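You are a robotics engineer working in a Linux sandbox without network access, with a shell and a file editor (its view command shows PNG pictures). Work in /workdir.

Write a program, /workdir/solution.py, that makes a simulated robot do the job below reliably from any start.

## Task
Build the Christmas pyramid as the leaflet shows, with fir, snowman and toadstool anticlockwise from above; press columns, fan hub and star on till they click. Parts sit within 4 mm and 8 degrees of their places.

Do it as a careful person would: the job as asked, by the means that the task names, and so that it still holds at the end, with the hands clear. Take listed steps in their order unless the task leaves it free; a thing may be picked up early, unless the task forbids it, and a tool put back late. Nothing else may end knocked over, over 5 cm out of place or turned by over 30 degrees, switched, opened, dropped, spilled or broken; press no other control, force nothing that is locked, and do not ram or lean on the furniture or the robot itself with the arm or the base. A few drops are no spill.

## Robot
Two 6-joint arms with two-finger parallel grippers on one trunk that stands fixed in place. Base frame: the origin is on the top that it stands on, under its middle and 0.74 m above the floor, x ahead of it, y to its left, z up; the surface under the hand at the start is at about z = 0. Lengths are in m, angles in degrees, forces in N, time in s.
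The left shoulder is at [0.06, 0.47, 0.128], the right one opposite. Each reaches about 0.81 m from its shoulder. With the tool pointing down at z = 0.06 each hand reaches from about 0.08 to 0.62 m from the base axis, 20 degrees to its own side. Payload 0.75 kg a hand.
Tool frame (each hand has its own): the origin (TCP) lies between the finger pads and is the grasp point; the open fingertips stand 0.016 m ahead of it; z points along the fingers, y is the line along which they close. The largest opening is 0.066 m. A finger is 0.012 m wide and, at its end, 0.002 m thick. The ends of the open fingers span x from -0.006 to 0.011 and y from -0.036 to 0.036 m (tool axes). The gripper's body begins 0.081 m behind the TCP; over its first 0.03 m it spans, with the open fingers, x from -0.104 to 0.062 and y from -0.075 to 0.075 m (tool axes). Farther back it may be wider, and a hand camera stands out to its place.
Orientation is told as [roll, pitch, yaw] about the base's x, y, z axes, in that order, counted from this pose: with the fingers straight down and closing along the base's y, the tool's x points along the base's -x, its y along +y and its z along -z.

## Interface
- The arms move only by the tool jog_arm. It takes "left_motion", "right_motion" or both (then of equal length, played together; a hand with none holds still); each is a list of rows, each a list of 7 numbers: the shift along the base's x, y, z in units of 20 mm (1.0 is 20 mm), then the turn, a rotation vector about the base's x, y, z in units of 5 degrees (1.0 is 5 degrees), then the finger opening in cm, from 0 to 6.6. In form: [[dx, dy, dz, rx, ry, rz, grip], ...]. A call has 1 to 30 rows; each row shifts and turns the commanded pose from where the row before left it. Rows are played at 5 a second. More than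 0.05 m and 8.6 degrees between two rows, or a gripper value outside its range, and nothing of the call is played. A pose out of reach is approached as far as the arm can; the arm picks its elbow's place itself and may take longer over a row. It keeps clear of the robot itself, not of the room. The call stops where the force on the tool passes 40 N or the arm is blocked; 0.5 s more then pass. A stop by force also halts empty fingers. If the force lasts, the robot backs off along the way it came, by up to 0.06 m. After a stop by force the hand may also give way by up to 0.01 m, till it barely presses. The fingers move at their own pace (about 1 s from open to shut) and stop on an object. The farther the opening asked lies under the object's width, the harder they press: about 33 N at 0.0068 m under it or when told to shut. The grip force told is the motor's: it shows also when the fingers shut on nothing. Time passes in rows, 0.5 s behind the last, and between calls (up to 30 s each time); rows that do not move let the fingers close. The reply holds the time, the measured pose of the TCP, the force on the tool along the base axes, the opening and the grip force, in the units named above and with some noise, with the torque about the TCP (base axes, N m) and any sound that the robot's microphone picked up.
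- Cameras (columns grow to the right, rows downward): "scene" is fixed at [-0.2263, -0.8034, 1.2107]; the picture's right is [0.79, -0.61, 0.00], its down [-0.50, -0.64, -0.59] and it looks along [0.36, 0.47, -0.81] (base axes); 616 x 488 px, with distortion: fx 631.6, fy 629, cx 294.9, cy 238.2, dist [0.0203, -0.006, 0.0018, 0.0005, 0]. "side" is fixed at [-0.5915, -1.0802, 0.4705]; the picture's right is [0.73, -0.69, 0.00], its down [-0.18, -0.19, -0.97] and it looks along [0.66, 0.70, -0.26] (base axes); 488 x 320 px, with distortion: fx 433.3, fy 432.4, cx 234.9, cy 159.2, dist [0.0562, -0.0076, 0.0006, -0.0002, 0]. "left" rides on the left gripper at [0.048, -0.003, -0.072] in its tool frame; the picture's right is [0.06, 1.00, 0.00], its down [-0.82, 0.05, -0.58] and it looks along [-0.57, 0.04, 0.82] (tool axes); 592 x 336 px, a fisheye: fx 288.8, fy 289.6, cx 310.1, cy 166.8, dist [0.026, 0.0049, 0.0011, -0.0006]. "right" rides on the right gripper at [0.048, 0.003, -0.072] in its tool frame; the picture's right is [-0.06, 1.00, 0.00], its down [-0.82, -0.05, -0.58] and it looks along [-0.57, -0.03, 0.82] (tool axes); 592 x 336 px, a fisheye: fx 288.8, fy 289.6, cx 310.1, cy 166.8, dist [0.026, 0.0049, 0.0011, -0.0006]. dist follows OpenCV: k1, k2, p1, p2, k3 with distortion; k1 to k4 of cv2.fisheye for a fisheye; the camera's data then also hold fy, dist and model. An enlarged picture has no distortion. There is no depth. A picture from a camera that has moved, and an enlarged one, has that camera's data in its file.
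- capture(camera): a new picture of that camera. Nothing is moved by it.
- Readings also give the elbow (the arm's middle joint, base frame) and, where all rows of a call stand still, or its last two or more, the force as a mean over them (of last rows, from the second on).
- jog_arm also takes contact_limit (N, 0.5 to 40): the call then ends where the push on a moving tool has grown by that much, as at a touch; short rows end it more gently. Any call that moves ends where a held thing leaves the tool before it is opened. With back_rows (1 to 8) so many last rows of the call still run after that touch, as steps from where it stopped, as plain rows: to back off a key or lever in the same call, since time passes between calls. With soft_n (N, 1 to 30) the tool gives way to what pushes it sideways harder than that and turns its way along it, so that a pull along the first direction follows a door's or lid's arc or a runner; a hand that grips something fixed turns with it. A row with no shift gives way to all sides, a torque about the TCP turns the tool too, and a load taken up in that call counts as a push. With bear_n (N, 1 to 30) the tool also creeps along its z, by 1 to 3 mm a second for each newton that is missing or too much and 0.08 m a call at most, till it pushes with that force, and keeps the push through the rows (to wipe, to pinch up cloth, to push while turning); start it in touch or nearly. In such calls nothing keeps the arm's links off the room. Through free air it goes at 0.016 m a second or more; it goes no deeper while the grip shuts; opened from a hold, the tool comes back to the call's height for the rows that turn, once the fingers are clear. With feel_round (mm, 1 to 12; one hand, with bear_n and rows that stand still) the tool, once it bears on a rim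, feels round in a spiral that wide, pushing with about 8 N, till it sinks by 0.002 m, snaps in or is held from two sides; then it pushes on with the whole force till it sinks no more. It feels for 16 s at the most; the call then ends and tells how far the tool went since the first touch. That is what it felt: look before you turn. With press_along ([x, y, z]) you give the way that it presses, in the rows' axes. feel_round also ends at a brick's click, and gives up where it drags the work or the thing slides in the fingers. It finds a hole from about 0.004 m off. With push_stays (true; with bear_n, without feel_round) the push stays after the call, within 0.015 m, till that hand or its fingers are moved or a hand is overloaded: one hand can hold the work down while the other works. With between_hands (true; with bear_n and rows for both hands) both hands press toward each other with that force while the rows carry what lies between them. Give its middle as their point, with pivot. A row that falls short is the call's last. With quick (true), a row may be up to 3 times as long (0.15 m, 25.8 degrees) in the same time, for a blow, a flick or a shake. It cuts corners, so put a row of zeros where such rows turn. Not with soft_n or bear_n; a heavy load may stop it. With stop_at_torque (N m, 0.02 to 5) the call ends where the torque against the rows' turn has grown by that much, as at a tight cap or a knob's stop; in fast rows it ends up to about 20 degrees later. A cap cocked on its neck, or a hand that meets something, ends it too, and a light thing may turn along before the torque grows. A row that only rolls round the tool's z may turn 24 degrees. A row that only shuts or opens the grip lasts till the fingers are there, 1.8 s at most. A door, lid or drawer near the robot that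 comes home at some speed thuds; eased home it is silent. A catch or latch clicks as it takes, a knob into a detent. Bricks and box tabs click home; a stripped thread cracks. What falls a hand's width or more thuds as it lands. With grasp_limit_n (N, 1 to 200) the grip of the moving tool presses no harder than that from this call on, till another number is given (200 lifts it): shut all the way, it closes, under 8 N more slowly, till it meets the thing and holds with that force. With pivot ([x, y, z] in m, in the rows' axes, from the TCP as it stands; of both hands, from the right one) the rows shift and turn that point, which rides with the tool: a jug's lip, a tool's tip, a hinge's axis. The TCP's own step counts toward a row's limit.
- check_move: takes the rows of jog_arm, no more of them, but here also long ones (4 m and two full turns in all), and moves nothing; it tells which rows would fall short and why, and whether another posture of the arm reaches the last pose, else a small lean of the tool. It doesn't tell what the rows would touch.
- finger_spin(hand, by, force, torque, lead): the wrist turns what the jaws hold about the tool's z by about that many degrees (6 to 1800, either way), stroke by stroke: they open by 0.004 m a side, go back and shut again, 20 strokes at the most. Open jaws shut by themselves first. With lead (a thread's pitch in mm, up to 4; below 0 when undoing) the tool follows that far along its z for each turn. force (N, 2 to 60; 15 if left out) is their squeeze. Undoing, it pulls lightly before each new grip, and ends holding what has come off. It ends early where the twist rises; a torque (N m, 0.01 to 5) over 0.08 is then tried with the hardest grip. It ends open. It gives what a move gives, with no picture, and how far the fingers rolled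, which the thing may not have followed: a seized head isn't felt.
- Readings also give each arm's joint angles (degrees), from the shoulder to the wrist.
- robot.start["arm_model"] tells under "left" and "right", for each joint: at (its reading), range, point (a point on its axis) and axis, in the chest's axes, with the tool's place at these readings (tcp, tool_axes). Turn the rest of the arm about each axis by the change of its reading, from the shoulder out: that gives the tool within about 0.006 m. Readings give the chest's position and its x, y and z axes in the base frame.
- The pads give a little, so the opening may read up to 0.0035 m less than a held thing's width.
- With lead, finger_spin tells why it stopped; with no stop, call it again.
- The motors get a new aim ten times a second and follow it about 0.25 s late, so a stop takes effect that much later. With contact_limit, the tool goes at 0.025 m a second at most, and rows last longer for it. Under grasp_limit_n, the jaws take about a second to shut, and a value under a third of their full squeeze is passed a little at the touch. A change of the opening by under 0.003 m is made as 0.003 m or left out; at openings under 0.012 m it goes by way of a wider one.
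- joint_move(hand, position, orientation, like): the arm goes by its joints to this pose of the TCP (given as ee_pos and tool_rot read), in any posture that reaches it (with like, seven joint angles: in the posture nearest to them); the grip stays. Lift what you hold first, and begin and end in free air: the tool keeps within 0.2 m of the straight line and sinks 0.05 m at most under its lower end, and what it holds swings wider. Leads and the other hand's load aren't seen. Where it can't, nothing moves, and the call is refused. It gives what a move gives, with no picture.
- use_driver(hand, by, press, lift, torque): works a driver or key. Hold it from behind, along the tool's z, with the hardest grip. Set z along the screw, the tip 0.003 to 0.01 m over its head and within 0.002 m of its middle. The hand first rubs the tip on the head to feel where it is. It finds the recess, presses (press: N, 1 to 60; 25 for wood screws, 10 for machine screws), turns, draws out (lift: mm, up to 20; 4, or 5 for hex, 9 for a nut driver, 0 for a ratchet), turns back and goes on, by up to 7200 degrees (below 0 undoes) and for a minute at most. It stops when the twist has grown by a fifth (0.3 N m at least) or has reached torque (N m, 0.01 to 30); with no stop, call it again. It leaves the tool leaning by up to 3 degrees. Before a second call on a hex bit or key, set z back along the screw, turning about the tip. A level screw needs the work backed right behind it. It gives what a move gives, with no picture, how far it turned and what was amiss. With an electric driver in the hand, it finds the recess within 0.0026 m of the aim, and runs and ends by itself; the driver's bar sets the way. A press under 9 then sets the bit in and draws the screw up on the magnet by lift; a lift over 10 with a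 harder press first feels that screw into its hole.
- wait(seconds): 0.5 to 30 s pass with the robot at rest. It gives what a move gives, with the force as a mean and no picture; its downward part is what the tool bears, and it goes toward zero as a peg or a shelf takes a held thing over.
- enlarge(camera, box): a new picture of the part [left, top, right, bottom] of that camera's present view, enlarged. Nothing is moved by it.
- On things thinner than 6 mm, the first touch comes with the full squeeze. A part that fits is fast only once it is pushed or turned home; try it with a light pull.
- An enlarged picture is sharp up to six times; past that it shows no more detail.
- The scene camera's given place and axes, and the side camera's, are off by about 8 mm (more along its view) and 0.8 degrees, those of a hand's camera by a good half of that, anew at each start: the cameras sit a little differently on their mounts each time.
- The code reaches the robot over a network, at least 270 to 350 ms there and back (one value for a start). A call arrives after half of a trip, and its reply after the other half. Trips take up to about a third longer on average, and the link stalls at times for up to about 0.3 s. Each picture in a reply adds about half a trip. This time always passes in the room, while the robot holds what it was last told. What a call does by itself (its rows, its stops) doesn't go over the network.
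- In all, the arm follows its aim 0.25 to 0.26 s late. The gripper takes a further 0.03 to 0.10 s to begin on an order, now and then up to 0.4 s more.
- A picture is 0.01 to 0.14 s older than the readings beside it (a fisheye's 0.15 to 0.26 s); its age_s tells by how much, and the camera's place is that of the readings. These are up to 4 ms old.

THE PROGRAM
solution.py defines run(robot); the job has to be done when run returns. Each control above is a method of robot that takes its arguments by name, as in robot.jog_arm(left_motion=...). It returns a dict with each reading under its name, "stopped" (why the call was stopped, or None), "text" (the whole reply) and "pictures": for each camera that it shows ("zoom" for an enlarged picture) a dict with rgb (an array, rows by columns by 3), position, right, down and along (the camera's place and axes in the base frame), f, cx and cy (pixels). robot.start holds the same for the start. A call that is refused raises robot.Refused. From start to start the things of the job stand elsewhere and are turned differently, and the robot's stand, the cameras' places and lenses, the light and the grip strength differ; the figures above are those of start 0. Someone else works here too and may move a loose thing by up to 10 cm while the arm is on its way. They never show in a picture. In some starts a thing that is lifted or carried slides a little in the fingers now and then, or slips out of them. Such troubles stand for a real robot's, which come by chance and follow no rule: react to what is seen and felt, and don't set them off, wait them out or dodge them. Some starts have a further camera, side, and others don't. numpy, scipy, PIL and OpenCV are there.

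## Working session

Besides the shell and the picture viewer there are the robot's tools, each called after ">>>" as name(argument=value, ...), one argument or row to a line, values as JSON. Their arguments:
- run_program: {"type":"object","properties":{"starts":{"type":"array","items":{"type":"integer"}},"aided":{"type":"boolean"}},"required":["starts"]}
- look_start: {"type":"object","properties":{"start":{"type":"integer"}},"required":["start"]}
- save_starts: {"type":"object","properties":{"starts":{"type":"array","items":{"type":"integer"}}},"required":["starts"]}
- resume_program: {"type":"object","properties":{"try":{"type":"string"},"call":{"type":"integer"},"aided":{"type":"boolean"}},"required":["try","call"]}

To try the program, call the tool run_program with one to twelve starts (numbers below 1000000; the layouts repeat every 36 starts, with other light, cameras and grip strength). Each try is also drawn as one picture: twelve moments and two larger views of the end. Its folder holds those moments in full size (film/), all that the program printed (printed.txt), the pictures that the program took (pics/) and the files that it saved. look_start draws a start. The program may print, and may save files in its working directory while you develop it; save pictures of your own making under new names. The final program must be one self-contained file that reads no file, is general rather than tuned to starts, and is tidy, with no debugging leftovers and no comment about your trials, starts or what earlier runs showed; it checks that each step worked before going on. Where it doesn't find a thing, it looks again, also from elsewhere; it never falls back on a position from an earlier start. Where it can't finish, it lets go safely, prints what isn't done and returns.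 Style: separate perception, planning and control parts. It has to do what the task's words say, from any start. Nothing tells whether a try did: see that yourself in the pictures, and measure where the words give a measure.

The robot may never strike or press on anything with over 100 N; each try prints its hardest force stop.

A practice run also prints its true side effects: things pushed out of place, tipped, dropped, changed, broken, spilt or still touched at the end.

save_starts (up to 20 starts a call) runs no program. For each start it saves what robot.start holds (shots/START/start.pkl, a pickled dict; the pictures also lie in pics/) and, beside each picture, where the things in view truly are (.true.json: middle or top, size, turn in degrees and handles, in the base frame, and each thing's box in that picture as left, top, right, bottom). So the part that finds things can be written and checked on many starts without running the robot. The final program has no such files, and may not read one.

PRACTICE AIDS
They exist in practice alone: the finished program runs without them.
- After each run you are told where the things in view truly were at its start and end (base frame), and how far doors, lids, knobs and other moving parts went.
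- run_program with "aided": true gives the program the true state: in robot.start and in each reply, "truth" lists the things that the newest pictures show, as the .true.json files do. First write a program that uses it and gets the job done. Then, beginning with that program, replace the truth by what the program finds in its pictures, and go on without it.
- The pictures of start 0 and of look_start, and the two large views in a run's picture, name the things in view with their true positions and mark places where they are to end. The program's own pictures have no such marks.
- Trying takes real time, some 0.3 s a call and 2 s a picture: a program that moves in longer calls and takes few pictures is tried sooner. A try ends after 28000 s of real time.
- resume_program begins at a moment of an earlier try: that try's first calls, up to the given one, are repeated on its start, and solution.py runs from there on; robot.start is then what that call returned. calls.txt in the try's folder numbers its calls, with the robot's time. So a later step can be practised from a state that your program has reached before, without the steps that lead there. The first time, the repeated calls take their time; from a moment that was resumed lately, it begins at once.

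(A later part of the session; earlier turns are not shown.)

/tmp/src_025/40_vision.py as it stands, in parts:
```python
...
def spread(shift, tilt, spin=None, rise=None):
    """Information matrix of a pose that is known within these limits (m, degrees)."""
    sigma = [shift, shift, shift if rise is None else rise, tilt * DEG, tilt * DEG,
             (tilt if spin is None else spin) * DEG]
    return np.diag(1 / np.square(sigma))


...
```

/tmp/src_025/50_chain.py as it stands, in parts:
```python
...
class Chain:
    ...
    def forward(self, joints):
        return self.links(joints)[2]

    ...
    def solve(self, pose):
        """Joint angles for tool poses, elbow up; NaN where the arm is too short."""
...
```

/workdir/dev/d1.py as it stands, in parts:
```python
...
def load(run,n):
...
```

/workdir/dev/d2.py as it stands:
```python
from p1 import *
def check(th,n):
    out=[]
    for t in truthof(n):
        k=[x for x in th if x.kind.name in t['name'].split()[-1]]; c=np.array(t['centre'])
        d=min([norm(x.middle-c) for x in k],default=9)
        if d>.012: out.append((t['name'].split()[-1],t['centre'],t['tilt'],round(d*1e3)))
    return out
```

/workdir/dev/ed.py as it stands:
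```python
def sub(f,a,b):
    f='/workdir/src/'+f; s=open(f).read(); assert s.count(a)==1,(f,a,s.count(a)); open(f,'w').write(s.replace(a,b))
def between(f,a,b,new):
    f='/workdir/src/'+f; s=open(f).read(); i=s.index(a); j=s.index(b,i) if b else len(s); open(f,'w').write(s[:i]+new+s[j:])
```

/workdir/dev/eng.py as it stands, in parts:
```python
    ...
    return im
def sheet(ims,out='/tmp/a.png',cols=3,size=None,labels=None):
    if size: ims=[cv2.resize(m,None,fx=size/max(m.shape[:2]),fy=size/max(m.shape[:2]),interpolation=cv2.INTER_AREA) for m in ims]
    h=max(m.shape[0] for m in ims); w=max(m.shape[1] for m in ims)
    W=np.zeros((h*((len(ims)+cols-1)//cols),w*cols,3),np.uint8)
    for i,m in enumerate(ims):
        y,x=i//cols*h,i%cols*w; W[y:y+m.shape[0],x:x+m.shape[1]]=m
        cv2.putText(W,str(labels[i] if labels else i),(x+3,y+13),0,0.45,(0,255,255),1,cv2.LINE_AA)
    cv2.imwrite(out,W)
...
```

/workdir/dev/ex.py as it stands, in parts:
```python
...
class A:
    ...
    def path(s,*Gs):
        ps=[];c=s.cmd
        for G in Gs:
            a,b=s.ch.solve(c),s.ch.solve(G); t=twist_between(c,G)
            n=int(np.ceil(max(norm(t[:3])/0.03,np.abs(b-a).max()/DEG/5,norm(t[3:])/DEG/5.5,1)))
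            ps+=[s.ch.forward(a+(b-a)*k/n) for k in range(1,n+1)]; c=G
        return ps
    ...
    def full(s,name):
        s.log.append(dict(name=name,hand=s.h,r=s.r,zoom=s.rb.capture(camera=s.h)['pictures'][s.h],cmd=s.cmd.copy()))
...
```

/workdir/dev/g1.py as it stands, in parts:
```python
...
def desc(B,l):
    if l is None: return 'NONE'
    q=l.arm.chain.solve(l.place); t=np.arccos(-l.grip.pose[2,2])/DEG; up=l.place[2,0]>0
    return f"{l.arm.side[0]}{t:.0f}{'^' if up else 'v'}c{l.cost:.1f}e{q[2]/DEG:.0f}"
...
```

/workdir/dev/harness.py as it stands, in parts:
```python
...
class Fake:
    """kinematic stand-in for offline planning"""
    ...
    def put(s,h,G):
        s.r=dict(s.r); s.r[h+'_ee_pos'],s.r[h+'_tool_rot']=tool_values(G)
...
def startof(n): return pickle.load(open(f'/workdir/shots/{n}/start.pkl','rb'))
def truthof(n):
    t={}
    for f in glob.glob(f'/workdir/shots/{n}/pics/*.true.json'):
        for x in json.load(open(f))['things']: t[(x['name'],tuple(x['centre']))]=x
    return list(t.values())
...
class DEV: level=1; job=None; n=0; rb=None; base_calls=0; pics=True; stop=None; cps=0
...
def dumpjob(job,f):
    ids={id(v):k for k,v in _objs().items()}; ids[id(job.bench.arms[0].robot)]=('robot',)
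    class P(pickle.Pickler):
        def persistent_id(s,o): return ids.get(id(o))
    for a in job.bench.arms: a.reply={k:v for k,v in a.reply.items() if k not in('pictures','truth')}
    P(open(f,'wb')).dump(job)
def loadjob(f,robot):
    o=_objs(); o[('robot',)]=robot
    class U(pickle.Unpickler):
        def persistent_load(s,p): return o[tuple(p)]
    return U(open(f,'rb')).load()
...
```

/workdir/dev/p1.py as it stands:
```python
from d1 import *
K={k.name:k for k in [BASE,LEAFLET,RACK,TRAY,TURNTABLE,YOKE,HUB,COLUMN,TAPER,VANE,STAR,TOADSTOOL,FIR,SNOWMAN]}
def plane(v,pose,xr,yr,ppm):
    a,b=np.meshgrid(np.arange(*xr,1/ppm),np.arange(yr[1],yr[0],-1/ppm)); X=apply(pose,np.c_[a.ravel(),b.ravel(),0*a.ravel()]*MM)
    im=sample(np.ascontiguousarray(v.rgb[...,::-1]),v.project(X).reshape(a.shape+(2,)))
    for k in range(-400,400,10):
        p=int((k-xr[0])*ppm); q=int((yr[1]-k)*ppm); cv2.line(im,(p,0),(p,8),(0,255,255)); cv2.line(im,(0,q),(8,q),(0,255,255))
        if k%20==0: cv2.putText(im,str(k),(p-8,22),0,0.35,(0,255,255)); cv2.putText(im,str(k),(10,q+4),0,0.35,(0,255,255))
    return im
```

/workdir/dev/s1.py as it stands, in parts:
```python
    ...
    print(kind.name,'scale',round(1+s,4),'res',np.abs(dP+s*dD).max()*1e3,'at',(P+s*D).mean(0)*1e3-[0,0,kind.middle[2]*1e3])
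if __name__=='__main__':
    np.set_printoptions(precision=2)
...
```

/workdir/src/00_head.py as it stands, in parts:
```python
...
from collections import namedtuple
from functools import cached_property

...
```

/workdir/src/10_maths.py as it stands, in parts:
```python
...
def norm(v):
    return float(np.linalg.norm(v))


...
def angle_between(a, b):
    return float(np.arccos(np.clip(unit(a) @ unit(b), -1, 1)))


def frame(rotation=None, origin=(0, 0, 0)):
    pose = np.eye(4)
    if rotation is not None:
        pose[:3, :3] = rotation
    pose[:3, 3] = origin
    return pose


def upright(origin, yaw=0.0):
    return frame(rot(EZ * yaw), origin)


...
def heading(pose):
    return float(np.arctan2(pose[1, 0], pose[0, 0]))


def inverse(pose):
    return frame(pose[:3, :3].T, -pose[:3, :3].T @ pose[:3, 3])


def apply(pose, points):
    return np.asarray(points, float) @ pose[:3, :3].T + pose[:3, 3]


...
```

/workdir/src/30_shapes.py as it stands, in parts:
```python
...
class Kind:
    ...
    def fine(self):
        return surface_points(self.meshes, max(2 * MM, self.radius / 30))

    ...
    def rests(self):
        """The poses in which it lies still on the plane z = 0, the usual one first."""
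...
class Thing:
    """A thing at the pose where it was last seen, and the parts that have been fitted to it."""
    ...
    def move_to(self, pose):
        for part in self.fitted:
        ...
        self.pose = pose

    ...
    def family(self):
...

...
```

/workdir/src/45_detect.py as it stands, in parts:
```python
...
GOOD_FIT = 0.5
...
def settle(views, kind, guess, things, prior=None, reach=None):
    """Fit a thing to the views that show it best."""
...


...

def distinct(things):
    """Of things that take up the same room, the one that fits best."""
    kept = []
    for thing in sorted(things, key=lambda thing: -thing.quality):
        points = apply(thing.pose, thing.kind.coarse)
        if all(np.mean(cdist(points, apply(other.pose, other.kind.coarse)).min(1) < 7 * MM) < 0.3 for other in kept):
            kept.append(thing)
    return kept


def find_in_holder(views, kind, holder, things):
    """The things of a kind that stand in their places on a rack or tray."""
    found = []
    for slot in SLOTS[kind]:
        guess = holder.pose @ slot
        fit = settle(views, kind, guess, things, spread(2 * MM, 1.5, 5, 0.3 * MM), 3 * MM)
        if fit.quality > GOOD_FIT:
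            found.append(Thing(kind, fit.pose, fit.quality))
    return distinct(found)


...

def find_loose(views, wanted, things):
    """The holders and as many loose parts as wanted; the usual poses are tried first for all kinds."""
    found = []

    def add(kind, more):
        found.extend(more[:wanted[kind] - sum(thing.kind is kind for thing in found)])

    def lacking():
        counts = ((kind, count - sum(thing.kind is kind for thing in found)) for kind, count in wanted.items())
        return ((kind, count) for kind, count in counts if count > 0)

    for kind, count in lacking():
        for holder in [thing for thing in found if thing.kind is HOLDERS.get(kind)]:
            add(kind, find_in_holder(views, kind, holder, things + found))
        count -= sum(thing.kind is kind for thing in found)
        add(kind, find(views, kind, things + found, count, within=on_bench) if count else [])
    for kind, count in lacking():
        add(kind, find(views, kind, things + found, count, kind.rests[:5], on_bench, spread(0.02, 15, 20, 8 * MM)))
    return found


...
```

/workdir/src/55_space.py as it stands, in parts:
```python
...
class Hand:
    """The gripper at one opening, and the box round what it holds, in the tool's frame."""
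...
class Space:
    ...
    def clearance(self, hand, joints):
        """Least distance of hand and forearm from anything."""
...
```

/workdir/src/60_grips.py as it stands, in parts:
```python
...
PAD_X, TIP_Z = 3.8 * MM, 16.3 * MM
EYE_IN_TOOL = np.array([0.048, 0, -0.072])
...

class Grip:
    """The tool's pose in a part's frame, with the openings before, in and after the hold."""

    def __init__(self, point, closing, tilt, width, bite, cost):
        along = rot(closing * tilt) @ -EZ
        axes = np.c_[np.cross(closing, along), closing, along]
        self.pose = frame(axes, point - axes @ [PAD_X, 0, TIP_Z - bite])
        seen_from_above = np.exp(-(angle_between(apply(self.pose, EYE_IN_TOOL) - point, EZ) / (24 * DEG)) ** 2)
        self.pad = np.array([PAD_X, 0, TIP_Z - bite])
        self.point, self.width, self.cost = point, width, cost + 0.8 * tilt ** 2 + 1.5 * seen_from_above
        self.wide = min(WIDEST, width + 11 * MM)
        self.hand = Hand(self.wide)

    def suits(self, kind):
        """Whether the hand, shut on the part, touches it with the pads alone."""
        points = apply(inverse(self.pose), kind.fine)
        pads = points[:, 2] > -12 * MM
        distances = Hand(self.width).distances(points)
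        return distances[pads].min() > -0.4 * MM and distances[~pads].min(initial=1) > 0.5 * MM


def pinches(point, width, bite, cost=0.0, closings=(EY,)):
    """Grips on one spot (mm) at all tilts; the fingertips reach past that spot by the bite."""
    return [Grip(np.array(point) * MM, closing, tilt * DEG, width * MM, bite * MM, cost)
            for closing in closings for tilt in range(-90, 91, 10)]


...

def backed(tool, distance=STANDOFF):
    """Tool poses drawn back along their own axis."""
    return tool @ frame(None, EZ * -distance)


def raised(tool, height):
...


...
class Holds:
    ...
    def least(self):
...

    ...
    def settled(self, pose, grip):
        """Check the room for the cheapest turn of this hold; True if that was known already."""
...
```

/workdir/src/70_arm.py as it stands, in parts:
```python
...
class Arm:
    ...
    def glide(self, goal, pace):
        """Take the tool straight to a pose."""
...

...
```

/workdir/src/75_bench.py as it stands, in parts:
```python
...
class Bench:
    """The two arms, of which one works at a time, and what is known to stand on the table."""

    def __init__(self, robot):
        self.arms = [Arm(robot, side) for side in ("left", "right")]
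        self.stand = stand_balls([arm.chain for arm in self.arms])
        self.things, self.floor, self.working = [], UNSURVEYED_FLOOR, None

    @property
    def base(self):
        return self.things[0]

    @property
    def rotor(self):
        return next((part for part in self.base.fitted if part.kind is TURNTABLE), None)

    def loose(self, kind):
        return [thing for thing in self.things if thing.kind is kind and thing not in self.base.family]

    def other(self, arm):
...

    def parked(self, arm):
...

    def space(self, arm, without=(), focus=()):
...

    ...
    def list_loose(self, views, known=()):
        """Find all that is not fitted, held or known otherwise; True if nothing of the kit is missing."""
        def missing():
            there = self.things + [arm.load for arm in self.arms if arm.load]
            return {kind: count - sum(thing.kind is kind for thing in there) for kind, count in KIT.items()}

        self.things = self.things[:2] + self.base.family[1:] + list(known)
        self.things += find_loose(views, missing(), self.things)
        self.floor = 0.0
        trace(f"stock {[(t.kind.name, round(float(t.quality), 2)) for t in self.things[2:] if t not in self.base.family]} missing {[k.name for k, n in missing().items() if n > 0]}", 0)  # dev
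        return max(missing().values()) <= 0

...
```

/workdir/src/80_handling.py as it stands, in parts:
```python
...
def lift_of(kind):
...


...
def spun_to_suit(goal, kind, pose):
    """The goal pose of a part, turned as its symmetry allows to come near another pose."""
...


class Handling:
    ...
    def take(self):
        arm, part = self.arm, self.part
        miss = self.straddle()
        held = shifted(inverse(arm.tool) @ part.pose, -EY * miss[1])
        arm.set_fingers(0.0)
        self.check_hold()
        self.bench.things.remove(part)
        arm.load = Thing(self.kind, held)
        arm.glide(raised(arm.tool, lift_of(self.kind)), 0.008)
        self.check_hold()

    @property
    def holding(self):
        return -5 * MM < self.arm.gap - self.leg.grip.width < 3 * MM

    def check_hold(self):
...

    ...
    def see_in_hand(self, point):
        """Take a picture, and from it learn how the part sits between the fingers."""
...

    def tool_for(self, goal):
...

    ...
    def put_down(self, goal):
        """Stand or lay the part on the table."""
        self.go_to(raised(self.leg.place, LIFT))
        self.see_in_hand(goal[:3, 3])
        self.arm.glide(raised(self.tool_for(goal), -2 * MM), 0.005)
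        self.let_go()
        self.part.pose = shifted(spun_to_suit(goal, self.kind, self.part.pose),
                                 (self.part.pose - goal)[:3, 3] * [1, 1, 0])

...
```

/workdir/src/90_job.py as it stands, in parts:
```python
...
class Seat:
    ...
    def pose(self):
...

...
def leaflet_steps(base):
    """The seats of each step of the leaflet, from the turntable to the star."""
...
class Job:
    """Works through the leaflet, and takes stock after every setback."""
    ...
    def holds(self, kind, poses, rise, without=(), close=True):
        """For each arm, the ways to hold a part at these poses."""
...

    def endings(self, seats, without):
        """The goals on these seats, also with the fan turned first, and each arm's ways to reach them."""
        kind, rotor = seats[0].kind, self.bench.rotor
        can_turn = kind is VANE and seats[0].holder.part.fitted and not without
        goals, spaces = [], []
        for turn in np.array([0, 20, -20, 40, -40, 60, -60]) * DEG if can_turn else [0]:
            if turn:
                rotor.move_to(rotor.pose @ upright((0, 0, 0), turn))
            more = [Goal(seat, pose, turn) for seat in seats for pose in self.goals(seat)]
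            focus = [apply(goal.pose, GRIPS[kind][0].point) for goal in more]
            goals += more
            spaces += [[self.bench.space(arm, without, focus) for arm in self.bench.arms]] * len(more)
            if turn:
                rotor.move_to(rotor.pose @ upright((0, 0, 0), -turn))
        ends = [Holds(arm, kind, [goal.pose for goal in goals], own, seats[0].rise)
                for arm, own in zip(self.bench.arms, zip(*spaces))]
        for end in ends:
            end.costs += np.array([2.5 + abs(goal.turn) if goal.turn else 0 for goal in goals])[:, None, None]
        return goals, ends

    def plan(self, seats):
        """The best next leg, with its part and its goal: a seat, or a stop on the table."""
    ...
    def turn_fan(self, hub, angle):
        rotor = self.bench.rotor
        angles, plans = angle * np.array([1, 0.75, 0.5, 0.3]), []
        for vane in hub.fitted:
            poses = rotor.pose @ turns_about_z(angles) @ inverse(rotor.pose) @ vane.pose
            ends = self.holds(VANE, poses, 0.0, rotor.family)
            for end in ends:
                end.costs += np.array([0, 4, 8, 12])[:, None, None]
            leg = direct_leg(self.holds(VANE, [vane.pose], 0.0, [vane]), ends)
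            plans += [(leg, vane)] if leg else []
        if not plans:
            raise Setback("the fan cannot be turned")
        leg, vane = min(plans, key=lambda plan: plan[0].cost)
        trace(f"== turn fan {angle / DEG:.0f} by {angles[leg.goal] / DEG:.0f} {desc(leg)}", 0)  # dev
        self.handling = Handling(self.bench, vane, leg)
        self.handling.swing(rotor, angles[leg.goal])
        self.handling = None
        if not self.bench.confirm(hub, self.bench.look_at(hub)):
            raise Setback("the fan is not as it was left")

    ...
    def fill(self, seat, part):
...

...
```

>>> resume_program(
  try="025_start0",
  call=527,
)

```text
start 0: the program ran to its end; ended at 1743 s after 129 calls; force stops 0; side effects: none; picture: runs/026_start0/film.png
truly, at the start (base frame, m): round pyramid base middle [0.318, -0.042, 0.023], turned -90.0 degrees; spindle turntable middle [0.136, -0.144, 0.068], turned -100.0 degrees; little fir middle [0.082, -0.054, 0.028], turned 179.0 degrees; little snowman middle [0.164, -0.294, 0.026], turned -10.0 degrees; little toadstool middle [0.2, -0.526, 0.021], turned 90.0 degrees; thin taper middle [0.377, -0.455, 0.04], turned -94.0 degrees; thin taper middle [0.432, -0.459, 0.04], turned -94.0 degrees; thin taper middle [0.487, -0.462, 0.04], turned -94.0 degrees; three-armed yoke middle [0.374, -0.258, 0.006], turned -94.0 degrees; fan vane middle [0.237, 0.387, 0.008], turned -71.0 degrees; fan vane middle [0.427, 0.34, 0.03], turned 0.0 degrees; fan vane middle [0.123, 0.239, 0.008], turned 178.0 degrees; fan vane middle [0.429, 0.236, 0.008], turned 69.0 degrees; fan vane middle [0.267, 0.268, 0.008], turned 153.0 degrees; fan vane middle [0.464, 0.425, 0.008], turned 10.0 degrees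; turned column middle [0.38, -0.399, 0.078], turned -94.0 degrees
truly, at the end (base frame, m): round pyramid base middle [0.317, -0.042, 0.023], turned -90.0 degrees; spindle turntable middle [0.317, -0.043, 0.096], turned 60.0 degrees; little fir middle [0.287, -0.06, 0.064], turned 31.0 degrees; little snowman middle [0.347, -0.06, 0.062], turned -152.0 degrees; little toadstool middle [0.317, -0.009, 0.057], turned -140.0 degrees; thin taper middle [0.233, -0.042, 0.058], turned -72.0 degrees; thin taper middle [0.359, -0.115, 0.058], turned 2.0 degrees; thin taper middle [0.359, 0.03, 0.058], turned 119.0 degrees; three-armed yoke middle [0.335, -0.043, 0.135], turned -90.0 degrees; fan vane middle [0.322, 0.019, 0.169], turned 86.0 degrees; fan vane middle [0.373, -0.016, 0.169], turned 26.0 degrees; fan vane middle [0.313, -0.105, 0.169], turned -94.0 degrees; fan vane middle [0.429, 0.236, 0.008], turned 69.0 degrees; fan vane middle [0.369, -0.078, 0.169], turned -34.0 degrees; fan vane middle [0.266, -0.008, 0.169], turned 146.0 degrees; turned column middle [0.386, -0.043, 0.083], turned -44.0 degrees
resumed (0.0014966629547096015, '/workdir/runs/025_start0/cp527.pkl')
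 1435 base anew q0.74 0.74 [-0.5 -0.  -0.4  0.1 -0.4  0.2]
 1448 occupant vane q0.72 n772 [ 0.7 -0.5  0.9  1.2  1.   0.2] [3]
 1448 occupant vane q0.74 n746 [ 0.7 -0.5  1.2 -1.4  1.3  0.5] [4]
 1448 occupant vane q0.84 n752 [ 1.  -0.   1.4 -1.9 -0.7  0.6] [5]
 1448 occupant vane q0.72 n663 [ 0.5 -0.1  0.6 -0.6 -1.7  0.1] [6]
 1448 occupant vane q0.07 n659 [ 0.7 -0.7 -4.2  1.9  3.8 -2.4] [7]
 1448 occupant vane q0.90 n797 [ 0.5 -0.7  1.1  1.5  0.   0.3] [8]
 1448 stock [('rack', 0.86), ('tray', 0.67), ('vane', 0.81), ('star', 0.58)] missing []
 1448 checkpoint 562 real 266 cpu 23
 1448 !! no vane can be brought to its place | 'time_s: 1447.5\nleft_ee_pos: [0.308, 0.4712, 0.3059]\nleft_tool_rot: [0.6, -9.1, 1.7]\nleft_ft_force: [-0.1, -0.9, -0.7]\nleft_moment: [0.0, -0.01, 0.03]\nleft_finger_gap: 0.0656\nleft_finger_force: 0.0\nleft_joint angles: [0.5, -25.1, 0.0, 100.0, -1.0, 96.0, 2.0]\nle'
 1448 checkpoint 562 real 266 cpu 23
 1536 base anew q0.76 0.76 [-0.   1.2 -0.3  0.2 -0.3  0.2]
 1545 occupant vane q0.70 n708 [-0.  -0.4  0.1  0.5  2.1 -0.3] [11]
 1545 occupant vane q0.69 n756 [ 0.4 -0.4  0.1 -1.3  1.4 -0.3] [12]
 1545 occupant vane q0.75 n839 [ 0.3  0.2  0.7 -1.4 -1.5  0. ] [13]
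 1545 occupant vane q0.80 n738 [-0.2 -0.  -0.1  0.2 -1.6 -0.2] [14]
 1545 occupant vane q0.08 n650 [ 0.2  0.7 -1.6 -5.1  0.9  2.5] [15]
 1545 occupant vane q0.79 n780 [-0.3  0.1  0.6  1.7  0.3 -0.5] [16]
 1545 stock [('rack', 0.84), ('vane', 0.74), ('star', 0.58)] missing ['tray']
 1629 base anew q0.48 0.48 [-0.8  0.6 -0.1  0.  -0.5 -0.8]
 1629 stock [('rack', 0.95), ('vane', 0.63), ('star', 0.54)] missing ['tray']
 1709 base anew q0.63 0.63 [ 2.1 -0.2  0.  -0.2 -0.   0.4]
 1709 stock [('rack', 0.93), ('vane', 0.63), ('tray', 0.78), ('star', 0.59)] missing []
 1709 checkpoint 655 real 525 cpu 105
 1709 !! no vane can be brought to its place | 'time_s: 1708.9\nleft_ee_pos: [0.2905, 0.2499, 0.2895]\nleft_tool_rot: [-6.8, 11.3, 91.0]\nleft_ft_force: [-2.7, 1.7, -3.4]\nleft_moment: [-0.04, -0.08, 0.11]\nleft_finger_gap: 0.0656\nleft_finger_force: 0.0\nleft_joint angles: [41.4, -15.1, 0.0, 95.4, 3.7, 87.1, 133.'
Not fitted: vane, star
calls 129 real 541 cpu 106
```

```bash
cd /workdir/dev; sed -n '1,8p;60,72p' /tmp/top.txt; cat > q2.py <<'E'
from harness import *
class RB: pass
eng.trace=lambda text,*a,**k: print('   ',text)
np.set_printoptions(precision=1,suppress=True)
def plan_view(job,hands=(),out='/tmp/a.png'):
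    im=np.full((800,1300,3),255,np.uint8); P=lambda p:(int(650-p[1]*1000),int(750-p[0]*1000))
    for b in job.bench.stand: cv2.circle(im,P(b),int(b[3]*1000),(200,200,200),1)
    for t in job.bench.things:
        for m in t.kind.meshes:
            v=apply(t.pose,m.verts); cv2.polylines(im,[cv2.convexHull(np.array([P(p) for p in v]))],True,(0,0,0),1)
        cv2.putText(im,t.kind.name[:4],P(t.middle),0,.35,(255,0,0))
    for h,tool in hands:
        for piece in apply(tool,h.corners).reshape(-1,8,3): cv2.polylines(im,[cv2.convexHull(np.array([P(p) for p in piece]))],True,(0,0,255),1)
    cv2.imwrite(out,im)
if __name__=='__main__':
    job=loadjob(f'/workdir/runs/{sys.argv[1]}.pkl',RB()); b=job.bench; plan_view(job)
    seats=[s for s in job.step if s.part is None]; kind=seats[0].kind
    t=time.time(); goals,ends=job.endings(seats,[]); print('endings',time.time()-t)
    def census(h):
        n0=np.isfinite(h.least).sum(); good=[]
        for p,g in zip(*np.nonzero(np.isfinite(h.least))):
            for _ in range(30):
                if np.isinf(h.least[p,g]) or h.settled(p,g): break
            if np.isfinite(h.least[p,g]): good.append((round(float(h.least[p,g]),1),int(p),int(g)))
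        return n0,len(good),sorted(good)[:12]
    for part in b.loose(kind):
        print(part.middle*1e3,heading(part.pose)/DEG)
        for h in job.holds(kind,[part.pose],lift_of(kind),[part]): print(' start',h.arm.side,census(h))
    print([round(g.turn/DEG) for g in goals])
    for h in ends: print(' end',h.arm.side,census(h))
E
timeout 250 python3 q2.py 026_start0/cp655
```

```text
01:02:41
root         1  0.2  0.3  66444 13724 ?        S<Ll Dec26   2:26 /process_api --firecracker-init --addr 0.0.0.0:2024 --max-ws-buff
01:03:01
root         1  0.2  0.3  65928 13396 ?        S<Ll Dec26   2:26 /process_api --firecracker-init --addr 0.0.0.0:2024 --max-ws-buff
root         1  0.2  0.3  67140 14200 ?        S<Ll Dec26   2:27 /process_api --firecracker-init --addr 0.0.0.0:2024 --max-ws-buff
01:07:41
root         1  0.2  0.3  67140 14200 ?        S<Ll Dec26   2:27 /process_api --firecracker-init --addr 0.0.0.0:2024 --max-ws-buff
01:08:02
root         1  0.2  0.3  67840 14952 ?        S<Ll Dec26   2:27 /process_api --firecracker-init --addr 0.0.0.0:2024 --max-ws-buff
01:08:22
root         1  0.2  0.3  67340 14452 ?        S<Ll Dec26   2:27 /process_api --firecracker-init --addr 0.0.0.0:2024 --max-ws-buff
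endings 0.09062027931213379
[432.1 236.7   9.1] 69.39558400025518
 start left (np.int64(11), 0, [])
 start right (np.int64(0), 0, [])
[0, 20, -20, 40, -40, 60, -60]
 end left (np.int64(84), 12, [(4.3, 6, 15), (4.5, 6, 38), (4.8, 6, 11), (6.4, 5, 33), (6.9, 5, 6), (7.5, 5, 43), (8.0, 6, 37), (8.5, 6, 10), (9.3, 6, 39), (10.1, 3, 33), (10.3, 3, 6), (10.3, 3, 43)])
 end right (np.int64(121), 96, [(0.4, 0, 15), (0.4, 0, 16), (0.7, 0, 14), (0.8, 0, 10), (0.8, 0, 38), (0.9, 0, 9), (1.0, 0, 17), (1.1, 0, 11), (1.1, 0, 39), (1.4, 0, 12), (1.5, 0, 37), (1.6, 0, 36)])
```

View /tmp/a.png

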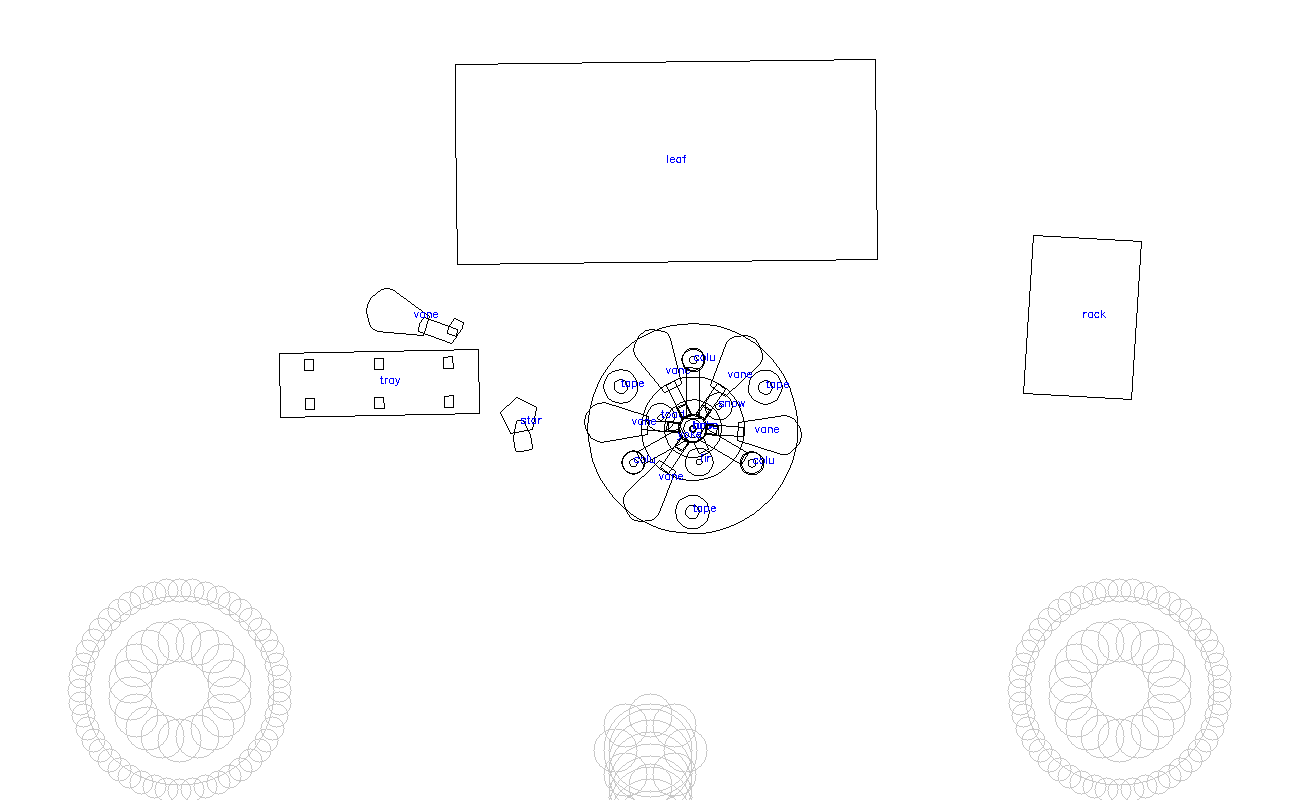

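```bash
cd /workdir/dev; cat g1.py | cut -c1-220; cat d4.py | cut -c1-250; ls *.pkl /tmp/det* 2>/dev/null; python3 - <<'E'
from harness import *
for n in range(20):
    T=truthof(n); print(n,[ (round(t['centre'][0]*1e3),round(t['centre'][1]*1e3),round(t['centre'][2]*1e3)) for t in T if 'vane' in t['name'] or 'base' in t['name']])
E
```

```text
from p1 import *
def scene(n):
    B=Bench(Fake(startof(n))); B.things=[Thing(K[k],p,q) for k,p,q in pickle.load(open(f'det_{n}.pkl','rb'))]; B.floor=0; B.working=B.arms[0]
    for a in B.arms: a.robot.put(a.side,a.chain.forward(B.parked(a))); a.reply=a.robot.r
    return B
def holds(B,part,poses,rise):
    return [Holds(a,B.space(a,[part],[apply(p,part.kind.middle) for p in poses[:8]]),part.kind,poses,rise) for a in B.arms]
def desc(B,l):
    if l is None: return 'NONE'
    q=l.arm.chain.solve(l.place); t=np.arccos(-l.grip.pose[2,2])/DEG; up=l.place[2,0]>0
    return f"{l.arm.side[0]}{t:.0f}{'^' if up else 'v'}c{l.cost:.1f}e{q[2]/DEG:.0f}"
def go(B,kind,poses,depth):
    parts=[t for t in B.things if t.kind is kind and not hasattr(t,'done')]
    if not parts: parts=[Thing(kind,upright((.25,-.3,0)) if kind is not VANE else upright((.3,.5,0))@VANE.rests[0])]; B.things+=parts
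    t0=time.time(); best=None
    for p in parts:
        s=holds(B,p,[p.pose],.025); e=holds(B,p,poses,depth+.02); l=direct_leg(s,e)
        if l and (best is None or l.cost<best[0].cost): best=(l,p)
    txt=desc(B,best[0] if best else None)
    if best is None or best[0].cost>9:
        p=parts[0]; s=holds(B,p,[p.pose],.025); e=holds(B,p,poses,depth+.02); st=stopping_poses(p,B.things,B.stand)
        txt+='/'+desc(B,leg_to_stop(s,[Holds(a,B.space(a,[p]),kind,st,.025) for a in B.arms],e))
    p=best[1] if best else parts[0]; g=best[0].goal if best else 0; p.pose=poses[g]; p.done=1
    return p,g,f"{kind.name[:4]}:{txt}({time.time()-t0:.1f})"
if __name__=='__main__':
    print({k.name:len(g) for k,g in GRIPS.items()})
    for n in map(int,sys.argv[1:]):
        B=scene(n); base=B.things[0].pose; out=[]; print(n,base[:2,3])
        far=lambda ps: sorted(ps,key=lambda p:-norm(p[:3,3]-B.arms[1].chain.shoulder))
        tt,_,s=go(B,TURNTABLE,[base@upright(EZ*.0281,n)],.017); out.append(s)
        for k,p in zip((FIR,SNOWMAN,TOADSTOOL),far([tt.pose@upright(a*MM) for a in thirds(34,7.2)])): out.append(go(B,k,[p],.01)[2])
        for p in far([base@upright(a*MM) for a in thirds(68.5,24.3)]): out.append(go(B,COLUMN,[p],.0125)[2])
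        for p in far([base@upright(a*MM) for a in thirds(83.41,27.2,60*DEG)]): out.append(go(B,TAPER,[p],.013)[2])
        out.append(go(B,YOKE,[base@upright(EZ*.1291)],.034)[2])
        hub,_,s=go(B,HUB,[base@upright(EZ*.149,n)],.014); out.append(s)
        ps=[hub.pose@upright(polar(.0193,k*60*DEG,.021),k*60*DEG) for k in range(6)]
        for k in range(6): _,g,s=go(B,VANE,ps,.016); ps.pop(g); out.append(s)
        out.append(go(B,STAR,[hub.pose@upright(EZ*.021,k*15*DEG) for k in range(12)],.01)[2])
        print(' '.join(out))
from d2 import *
for a in sys.argv[1:]:
    run,n=a.split(':'); n=int(n); B,V,C,_=load(run,n); t=time.time()
    th=[Thing(BASE,B.arms[0].calibration.target),find_leaflet(V)]; th+=find_loose(V,KIT,th)
    print(a,len(th),round(time.time()-t),' '.join(f"{x.kind.name[:3]}{x.quality*100:.0f}" for x in th),[c for c in check(th,n) if c[0]!='yoke'],flush=True)
    pickle.dump([(x.kind.name,x.pose,x.quality) for x in th],open(f'det_{n}.pkl','wb'))
cal008.pkl
det018.pkl
det_0.pkl
det_1.pkl
det_10.pkl
det_2.pkl
det_3.pkl
det_4.pkl
det_5.pkl
det_7.pkl
probe_hits.pkl
tones.pkl
0 [(318, -42, 23), (237, 387, 8), (427, 340, 30), (123, 239, 8), (429, 236, 8), (267, 268, 8), (464, 425, 8)]
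1 [(294, 73, 23), (320, 504, 8), (524, 356, 8), (219, 431, 8), (461, 198, 8), (318, 365, 8), (484, 519, 8)]
2 [(381, 27, 23), (399, 495, 8), (506, 418, 8), (353, 320, 30), (207, 250, 8), (266, 430, 8), (434, 194, 8)]
3 [(346, 15, 23), (353, 390, 30), (515, 356, 8), (449, 492, 8), (319, 277, 8), (452, 224, 25), (254, 408, 8)]
4 [(379, 16, 23), (424, 464, 8), (477, 390, 30), (177, 352, 8), (384, 186, 8), (313, 343, 8), (267, 425, 8)]
5 [(378, 40, 23), (488, 359, 8), (221, 423, 8), (373, 440, 8), (513, 462, 8), (317, 234, 8), (467, 235, 15)]
6 [(273, -95, 23), (315, 269, 8), (465, 36, 8), (347, 75, 8), (190, 293, 8), (340, 163, 30), (534, 244, 8)]
7 [(340, 6, 23), (474, 450, 8), (362, 488, 8), (348, 191, 8), (536, 333, 8), (225, 401, 8), (477, 250, 30)]
8 [(340, 20, 23), (464, 479, 8), (360, 160, 8), (320, 445, 8), (149, 176, 8), (237, 277, 8), (483, 352, 8)]
9 [(340, 20, 23), (298, 313, 8), (360, 170, 8), (439, 430, 8), (449, 344, 30), (159, 267, 8), (297, 458, 8)]
10 [(335, 23, 23), (324, 375, 8), (439, 472, 8), (191, 374, 8), (522, 366, 8), (362, 205, 8), (152, 83, 8)]
11 [(340, 20, 23), (426, 503, 8), (209, 342, 8), (482, 206, 14), (328, 460, 8), (327, 281, 8), (550, 400, 8)]
12 [(327, 28, 23), (306, 330, 30), (479, 283, 8), (312, 261, 30), (328, 450, 8), (177, 232, 8), (449, 417, 8)]
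13 [(341, 20, 23), (301, 426, 8), (401, 503, 8), (152, 308, 8), (529, 397, 8), (155, 112, 8), (314, 304, 8)]
14 [(340, 20, 23), (177, 265, 8), (491, 390, 8), (161, 168, 8), (385, 174, 8), (353, 250, 30), (345, 485, 8)]
15 [(309, 23, 23), (389, 474, 8), (424, 370, 8), (99, 254, 8), (212, 391, 8), (217, 299, 8), (430, 213, 8)]
16 [(366, 14, 23), (239, 413, 8), (184, 327, 8), (365, 257, 13), (539, 284, 8), (557, 452, 8), (398, 494, 8)]
17 [(352, 29, 23), (308, 405, 8), (539, 290, 8), (366, 321, 30), (436, 190, 8), (513, 480, 8), (165, 347, 8)]
18 [(380, 56, 23), (220, 373, 8), (447, 181, 12), (357, 331, 30), (539, 473, 8), (208, 45, 8), (383, 477, 8)]
19 [(362, -38, 23), (316, 339, 8), (561, 392, 8), (398, 450, 8), (490, 302, 13), (346, 190, 8), (236, 130, 8)]
```

```bash
cd /workdir/dev; cat > /tmp/e3.py <<'E'
import sys; sys.path.insert(0,'/workdir/dev')
from ed import *
between('60_grips.py','class Grip:','    def suits(','''class Grip:
    """The tool's pose in a part's frame, with the openings before, in and after the hold."""

    def __init__(self, point, closing, along, width, bite, cost, rough):
        axes = np.c_[np.cross(closing, along), closing, along]
        self.pad = np.array([PAD_X, 0, TIP_Z - bite])
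        self.pose = frame(axes, point - axes @ self.pad)
        seen_from_above = np.exp(-(angle_between(apply(self.pose, EYE_IN_TOOL) - point, EZ) / (24 * DEG)) ** 2)
        self.point, self.width, self.cost, self.rough = point, width, cost + 1.5 * seen_from_above, rough
        self.wide = min(WIDEST, width + (8 if rough else 11) * MM)
        self.hand = Hand(self.wide)

''')
between('60_grips.py','def pinches(','def backed','''def pinches(point, width, bite, cost=0.0, closings=(EY,), down=-EZ, rough=False):
    """Grips on one spot (mm) at all tilts; the fingertips reach past that spot by the bite.

    A rough grip is good for moving a part on the table, but not for fitting it."""
    return [Grip(np.array(point) * MM, closing, rot(closing * tilt) @ down, width * MM, bite * MM,
                 cost + 0.8 * tilt ** 2, rough)
            for closing in closings for tilt in np.arange(-90, 91, 10) * DEG if not rough or abs(tilt) < 45 * DEG]


def rough_pinches(kind, point, roll, cost):
    """Grips across a part that lies on the table, rolled about its x, as wide as the part is there."""
    closing, down = rot(EX * roll * DEG) @ EY, rot(EX * roll * DEG) @ -EZ
    breadth = (kind.fine[np.abs(kind.fine[:, 0] - point[0] * MM) < 8 * MM] - np.array(point) * MM) @ closing
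    bite = min(6.0, apply(kind.rests[0], np.array(point) * MM)[2] / MM - 2.5)
    return pinches(point, 2 * breadth.max() / MM, bite, cost, (closing, -closing), down, rough=True)


GRIPS = {kind: [grip for grip in grips if grip.suits(kind)] for kind, grips in {
    TURNTABLE: pinches((0, 0, 80), 12.9, 9) + pinches((0, 0, 58), 12.9, 9, 0.3),
    FIR: pinches((0, 0, 26.8), 21.8, 8),
    SNOWMAN: pinches((0, 0, 48), 13.8, 4) + pinches((0, 0, 40), 21.7, 9, 0.5),
    TOADSTOOL: pinches((0, 0, 26.6), 28, 8),
    COLUMN: pinches((0, 0, 98), 19.8, 9) + pinches((0, 0, 47.6), 18.1, 9, 1.0),
    TAPER: pinches((0, 0, 48), 13.7, 9) + pinches((0, 0, 36), 13.7, 6, 0.5),
    YOKE: pinches((26, 0, 7.5), 13.2, 3.5, 0, (EY, -EY)) + pinches((42, 0, 7.5), 13.2, 3.5, 0.5, (EY, -EY)),
    HUB: pinches((0, 0, 12), 57.3, 7),
    VANE: pinches((10, 0, 8.5), 9.8, 4, 0, (EY, -EY)) + pinches((15, 0, 7), 9.8, 5, 0.3, (EY, -EY))
    + rough_pinches(VANE, (42, 0, 6), 33, 1.5) + rough_pinches(VANE, (58, 0, 6), 35, 2.5)
    + rough_pinches(VANE, (15, 0, 6), 40, 3.0) + rough_pinches(VANE, (15, 0, 6), 18, 2.0)
    + rough_pinches(VANE, (15, 0, 6), 65, 4.0),
    STAR: pinches((0, 0, 8.5), 17.9, 4, 0, (EX, EY)) + pinches((0, 0, 18.5), 22.2, 5, 0.5, (EX,))
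    + pinches((0, 0, 33.7), 10, 9, 1.0),
}.items()}


''')
sub('60_grips.py','''    @property
    def least(self):''','''    def bar_rough(self):
        self.costs[:, [grip.rough for grip in self.grips]] = np.inf
        return self

    @property
    def least(self):''')
sub('90_job.py','own, seats[0].rise)\n','own, seats[0].rise).bar_rough()\n')
sub('90_job.py','''            ends = self.holds(VANE, poses, 0.0, rotor.family)
''','''            ends = [end.bar_rough() for end in self.holds(VANE, poses, 0.0, rotor.family)]
''')
sub('80_handling.py','''        self.see_in_hand(goal[:3, 3])
        self.arm.glide(raised(self.tool_for(goal), -2 * MM), 0.005)
''','''        self.check_hold()
        with suppress(Setback):
            self.see_in_hand(goal[:3, 3])
        tool = self.leg.place if self.leg.grip.rough else self.tool_for(goal)
        if self.bench.space(self.arm).clearance(Hand(self.leg.grip.wide), self.arm.chain.solve(tool)) < 0:
            tool = self.leg.place
        lowest = apply(tool @ self.arm.load.pose, self.kind.verts)[:, 2].min()
        self.arm.glide(raised(tool, -lowest - 2 * MM), 0.005)
''')
sub('00_head.py','from functools','from contextlib import suppress\nfrom functools')
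sub('80_handling.py','''        return -5 * MM < self.arm.gap - self.leg.grip.width < 3 * MM''','''        return -(8 if self.leg.grip.rough else 5) * MM < self.arm.gap - self.leg.grip.width < 3 * MM''')

sub('45_detect.py','''def find_loose(views, wanted, things):
    """The holders and as many loose parts as wanted; the usual poses are tried first for all kinds."""
''','''def find_loose(views, wanted, things, former=()):
    """The holders and as many loose parts as wanted: where they were, in usual poses, or else in any."""
''')
sub('45_detect.py','''    for kind, count in lacking():
        for holder in''','''    for thing in former:
        prior = spread(3 * MM, 0.3 if thing.pose[2, 2] > 0.999 else 3, 3, 0.5 * MM)
        fit = settle(views, thing.kind, thing.pose, things + [other for other in former if other is not thing], prior)
        if fit.quality > max(GOOD_FIT, 0.75 * thing.quality):
            add(thing.kind, [Thing(thing.kind, fit.pose, fit.quality)])
    for kind, count in lacking():
        for holder in''')
sub('45_detect.py','''            add(kind, find_in_holder(views, kind, holder, things + found))
''','''            add(kind, find_in_holder(views, kind, holder, things + found))
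''')
sub('45_detect.py','''        found.extend(more[:wanted[kind] - sum(thing.kind is kind for thing in found)])
''','''        new = [thing for thing in more if not any(overlap(thing, other) for other in things + found if other.kind is kind)]
        found.extend(new[:max(0, wanted[kind] - sum(thing.kind is kind for thing in found))])
''')
between('45_detect.py','def distinct(','def find_in_holder','''def overlap(thing, other):
    apart = cdist(apply(thing.pose, thing.kind.coarse), apply(other.pose, other.kind.coarse))
    return np.mean(apart.min(1) < 7 * MM) > 0.3


def distinct(things):
    """Of things that take up the same room, the one that fits best."""
    kept = []
    for thing in sorted(things, key=lambda thing: -thing.quality):
        if not any(overlap(thing, other) for other in kept):
            kept.append(thing)
    return kept


''')
sub('75_bench.py','''        self.things = self.things[:2] + self.base.family[1:] + list(known)
        self.things += find_loose(views, missing(), self.things)
''','''        former = [thing for thing in self.things[2:] if thing not in self.base.family + list(known)]
        self.things = self.things[:2] + self.base.family[1:] + list(known)
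        self.things += find_loose(views, missing(), self.things, former)
''')
E
python3 /tmp/e3.py; cat > q3.py <<'E'
"""offline: plan the whole job with teleports"""
from harness import *
from q2 import plan_view
K={v.name:v for v in vars(eng).values() if isinstance(v,Kind)}
OUT=[]
eng.trace=lambda text,*a,**k: None
def scene(n):
    job=Job(Fake(startof(n))); B=job.bench
    B.things=[Thing(K[k],p,q) for k,p,q in pickle.load(open(f'det_{n}.pkl','rb'))]; B.floor=0; B.working=B.arms[0]
    for a in B.arms: a.robot.put(a.side,a.chain.forward(B.parked(a))); a.reply=a.robot.r
    job.steps=leaflet_steps(B.base); return job
def short(l): return eng.desc(l).replace(' tilt','').split(' pt')[0]+('R' if l.grip.rough else '')+f"c{l.cost:.0f}"
def teleport(job,only=None):
    out=[]
    for _ in range(60):
        if not job.step: break
        seats=[s for s in job.step if s.part is None]; kind=seats[0].kind
        if kind is not VANE: seats=[max(seats,key=lambda s:norm(s.pose[:3,3]-job.bench.arms[1].chain.shoulder))]
        if only and kind not in only:
            p=job.bench.loose(kind)[0]; p.pose=seats[0].pose; job.fill(seats[0],p); continue
        t=time.time()
        try: part,leg,goal=job.plan(seats)
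        except Setback as e: out.append(f'FAIL {kind.name}'); plan_view(job); dumpjob(job,'/tmp/fail.pkl'); break
        dt=time.time()-t; dt=f'({dt:.0f}s)' if dt>3 else ''
        if goal.turn: r=job.bench.rotor; r.move_to(r.pose@upright((0,0,0),goal.turn)); out.append(f'turn{goal.turn/DEG:.0f}{dt}'); continue
        part.pose=spun_to_suit(goal.pose,kind,leg.place@inverse(inverse(part.pose)@leg.pick))
        out.append(f"{kind.name[:2]}{'' if goal.seat else '*'}:{short(leg)}{dt}")
        if goal.seat: job.fill(goal.seat,part)
    return out
if __name__=='__main__':
    print({k.name:(len(g),sum(x.rough for x in g)) for k,g in GRIPS.items()}, sorted({(round(g.width*1e3,1),g.point[0]) for g in GRIPS[VANE]}))
    for n in map(int,sys.argv[1:]): print(n,' '.join(teleport(scene(n))),flush=True)
E
(timeout 500 python3 q3.py 0 1 2 3 > /tmp/o1 2>&1 & timeout 500 python3 q3.py 4 5 7 10 > /tmp/o2 2>&1; wait); cat /tmp/o1; tail -n +2 /tmp/o2
```

```text
{'turntable': (35, 0), 'fir': (19, 0), 'snowman': (37, 0), 'toadstool': (19, 0), 'column': (38, 0), 'taper': (38, 0), 'yoke': (43, 0), 'hub': (19, 0), 'vane': (129, 79), 'star': (56, 0)} [(9.8, np.float64(0.01)), (9.8, np.float64(0.015)), (np.float64(13.0), np.float64(0.015)), (np.float64(15.0), np.float64(0.015)), (np.float64(15.2), np.float64(0.015)), (np.float64(32.1), np.float64(0.042)), (np.float64(41.1), np.float64(0.058))]
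0 tu:r20vc0 fi:r30vc1 fi*:r40^c2 fi:r20vc0 fi:r30vc1 co:r20vc0 co:r20vc0 co:r20vc0 ta:r10^c4 ta:r10vc0 ta:r10vc0 yo:r0vc1 hu:l30vc1 va:l20vc0 va:l40vc1 va:l40vc4 turn-40 va:l20vc1 va*:l20vc3 va:l30vc2 FAIL vane
1 tu:r20vc0 fi:r40vc1 fi*:r10vc0 fi:l20vc0 FAIL fir
2 tu:l20vc0 fi:r50vc3 fi*:r40^c2 fi:l20vc0 sn:r20vc0 co:r50vc2 co:r30vc0 co:r20vc0 ta*:r20vc0 ta:l20vc0 ta:r40vc1 ta:r20vc0 yo:r20vc2 hu:l30vc1 va:l20vc0 va:l30vc1 va:l20vc3 va*:l21^Rc3 va:l30vc1 va*:l48vRc5 va:r20vc2 FAIL vane
3 tu:r20vc0 fi:l30vc1 fi:r20^c5 fi:r20vc0 co:r30vc0 co:r30vc0 co:r20vc0 ta*:r20vc0 ta:l10vc0 ta:r10vc0 ta:r10vc0 yo:r10vc2 hu:l20vc1 va:l20vc1 va:l30vc1 va:l20vc2 va:l20^c3 va:l30^c6 va*:l41^Rc5 va:l30vc2 FAIL star
4 tu:r40^c2 fi:r40vc1 fi:r30vc3 fi:r20vc0 co:r30vc0 co:r30vc0 co:r20vc0 ta*:r10vc0 ta:l20vc0 ta:r20vc0 ta:r10vc0 yo:r20vc2 hu:l20vc1 va:l10vc2 va:l30vc2 va:l30vc3 va:l30^c4 va:l30vc5 va*:l60vc6 va:l30vc5 FAIL star
5 tu:r30vc0 fi:r40^c2 fi:r30vc9 fi:r20vc0 co:r50vc2 co:r30vc0 co:r20vc0 ta*:r20vc0 ta:l20vc0 ta:r40vc1 ta:r20vc0 yo:r20vc3 hu:l20vc1 va:l40vc2 va:l20vc2 va:l30^c5 va*:l41^Rc4 va:l30vc1 va*:l41^Rc4 va:l20vc1 va*:l40vRc5 va:l30vc2 FAIL star
7 tu:r20vc0 fi:r30vc1 fi:r20^c4 fi:r20vc0 co:r30vc0 co:r30vc0 co:r20vc0 ta*:r30vc1 ta:l10vc0 ta:r10vc0 ta:r10vc0 yo:r10vc1 hu:l20vc1 va:l30vc1 va:l10vc2 va:l30vc4 va:l20^c4 va:l30vc4 va*:l34^Rc4 va:l30vc1 FAIL star
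10 tu:r20vc0 fi:l40vc1 fi:l50vc3 sn:r20vc0 co:r30vc0 co:r30vc0 co:r20vc0 ta*:r20vc0 ta:l20vc0 ta:r10vc0 ta:r10vc0 yo:r20vc2 hu:l10vc1 va:l20vc1 va:l20vc1 va:l10vc2 va*:l34^Rc4 va:l20vc1 va*:l40vc2 va:l30vc2 va*:l65^Rc8 va:l30vc3 FAIL star
```

```bash
cd /workdir/dev; cat > q4.py <<'E'
from q3 import *
def census(h,top=10):
    n0=int(np.isfinite(h.least).sum()); good=[]
    for p,g in zip(*np.nonzero(np.isfinite(h.least))):
        for _ in range(30):
            if np.isinf(h.least[p,g]) or h.settled(p,g): break
        if np.isfinite(h.least[p,g]):
            G=h.grips[g]; good.append((round(float(h.least[p,g]),1),int(p),f"{'R' if G.rough else ''}w{G.width*1e3:.0f}t{np.arccos(-G.pose[2,2])/DEG*np.sign(G.pose[2,0]):.0f}"))
    seen=set(); u=[]
    for x in sorted(good):
        if x[2] not in seen: seen.add(x[2]); u.append(x)
    return n0,len(good),u[:top]
def why(job):
    b=job.bench; seats=[s for s in job.step if s.part is None]
    if seats[0].kind is not VANE: seats=[max(seats,key=lambda s:norm(s.pose[:3,3]-job.bench.arms[1].chain.shoulder))]
    kind=seats[0].kind; goals,ends=job.endings(seats,[])
    for part in b.loose(kind):
        print(kind.name,(part.middle*1e3).round(),round(heading(part.pose)/DEG),'up',part.pose[2,:3].round(2))
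        for h in job.holds(kind,[part.pose],lift_of(kind),[part]): print(' start',h.arm.side,census(h))
    for h in ends: print(' end',h.arm.side,census(h))
if __name__=='__main__':
  for a in sys.argv[1:]:
    n,only=a.split(':'); job=scene(int(n)); print(a,teleport(job,[K[k] for k in only.split(',')])[-3:])
    if job.step: why(job); plan_view(job,out=f'/tmp/p{n}.png')
E
timeout 500 python3 q4.py 3:star 10:star 0:vane 2:vane 1:fir,snowman,toadstool; cd /tmp; python3 - <<'E'
import cv2,numpy as np
ims=[cv2.imread(f'/tmp/p{n}.png')[100:800,100:1200] for n in (0,2,1,3)]
cv2.imwrite('/tmp/a.png',cv2.resize(np.vstack([np.hstack(ims[:2]),np.hstack(ims[2:])]),None,fx=.7,fy=.7,interpolation=cv2.INTER_AREA))
E
```

```text
3:star ['FAIL star']
star [245. 183.   7.] 10 up [ 0.1  1.  -0.2]
 start left (3, 1, [(2.1, 0, 'w18t-90')])
 start right (3, 0, [])
 end left (328, 87, [(0.6, 7, 'w10t-30'), (0.6, 8, 'w10t-20'), (0.7, 8, 'w10t-40'), (1.0, 8, 'w10t-50'), (1.2, 7, 'w10t20'), (1.4, 7, 'w10t30'), (1.4, 7, 'w10t40'), (1.4, 9, 'w10t50'), (2.2, 4, 'w10t60'), (2.2, 6, 'w10t-60')])
 end right (283, 68, [(0.6, 3, 'w10t-30'), (0.7, 4, 'w10t-40'), (0.9, 4, 'w10t-50'), (1.4, 3, 'w10t30'), (1.4, 3, 'w10t40'), (1.4, 3, 'w10t50'), (2.0, 3, 'w10t20'), (2.0, 4, 'w10t-20'), (2.1, 6, 'w10t-60'), (2.1, 8, 'w10t60')])Traceback (most recent call last):
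  File "/workdir/dev/q4.py", line 23, in <module>
    n,only=a.split(':'); job=scene(int(n)); print(a,teleport(job,[K[k] for k in only.split(',')])[-3:])
                                                    ~~~~~~~~^^^^^^^^^^^^^^^^^^^^^^^^^^^^^^^^^^^^^
  File "/workdir/dev/q3.py", line 20, in teleport
    p=job.bench.loose(kind)[0]; p.pose=seats[0].pose; job.fill(seats[0],p); continue
      ~~~~~~~~~~~~~~~~~~~~~^^^
IndexError: list index out of range
[ WARN:0@0.012] global loadsave.cpp:275 findDecoder imread_('/tmp/p0.png'): can't open/read file: check file path/integrity
Traceback (most recent call last):
  File "<stdin>", line 2, in <module>
TypeError: 'NoneType' object is not subscriptable
```

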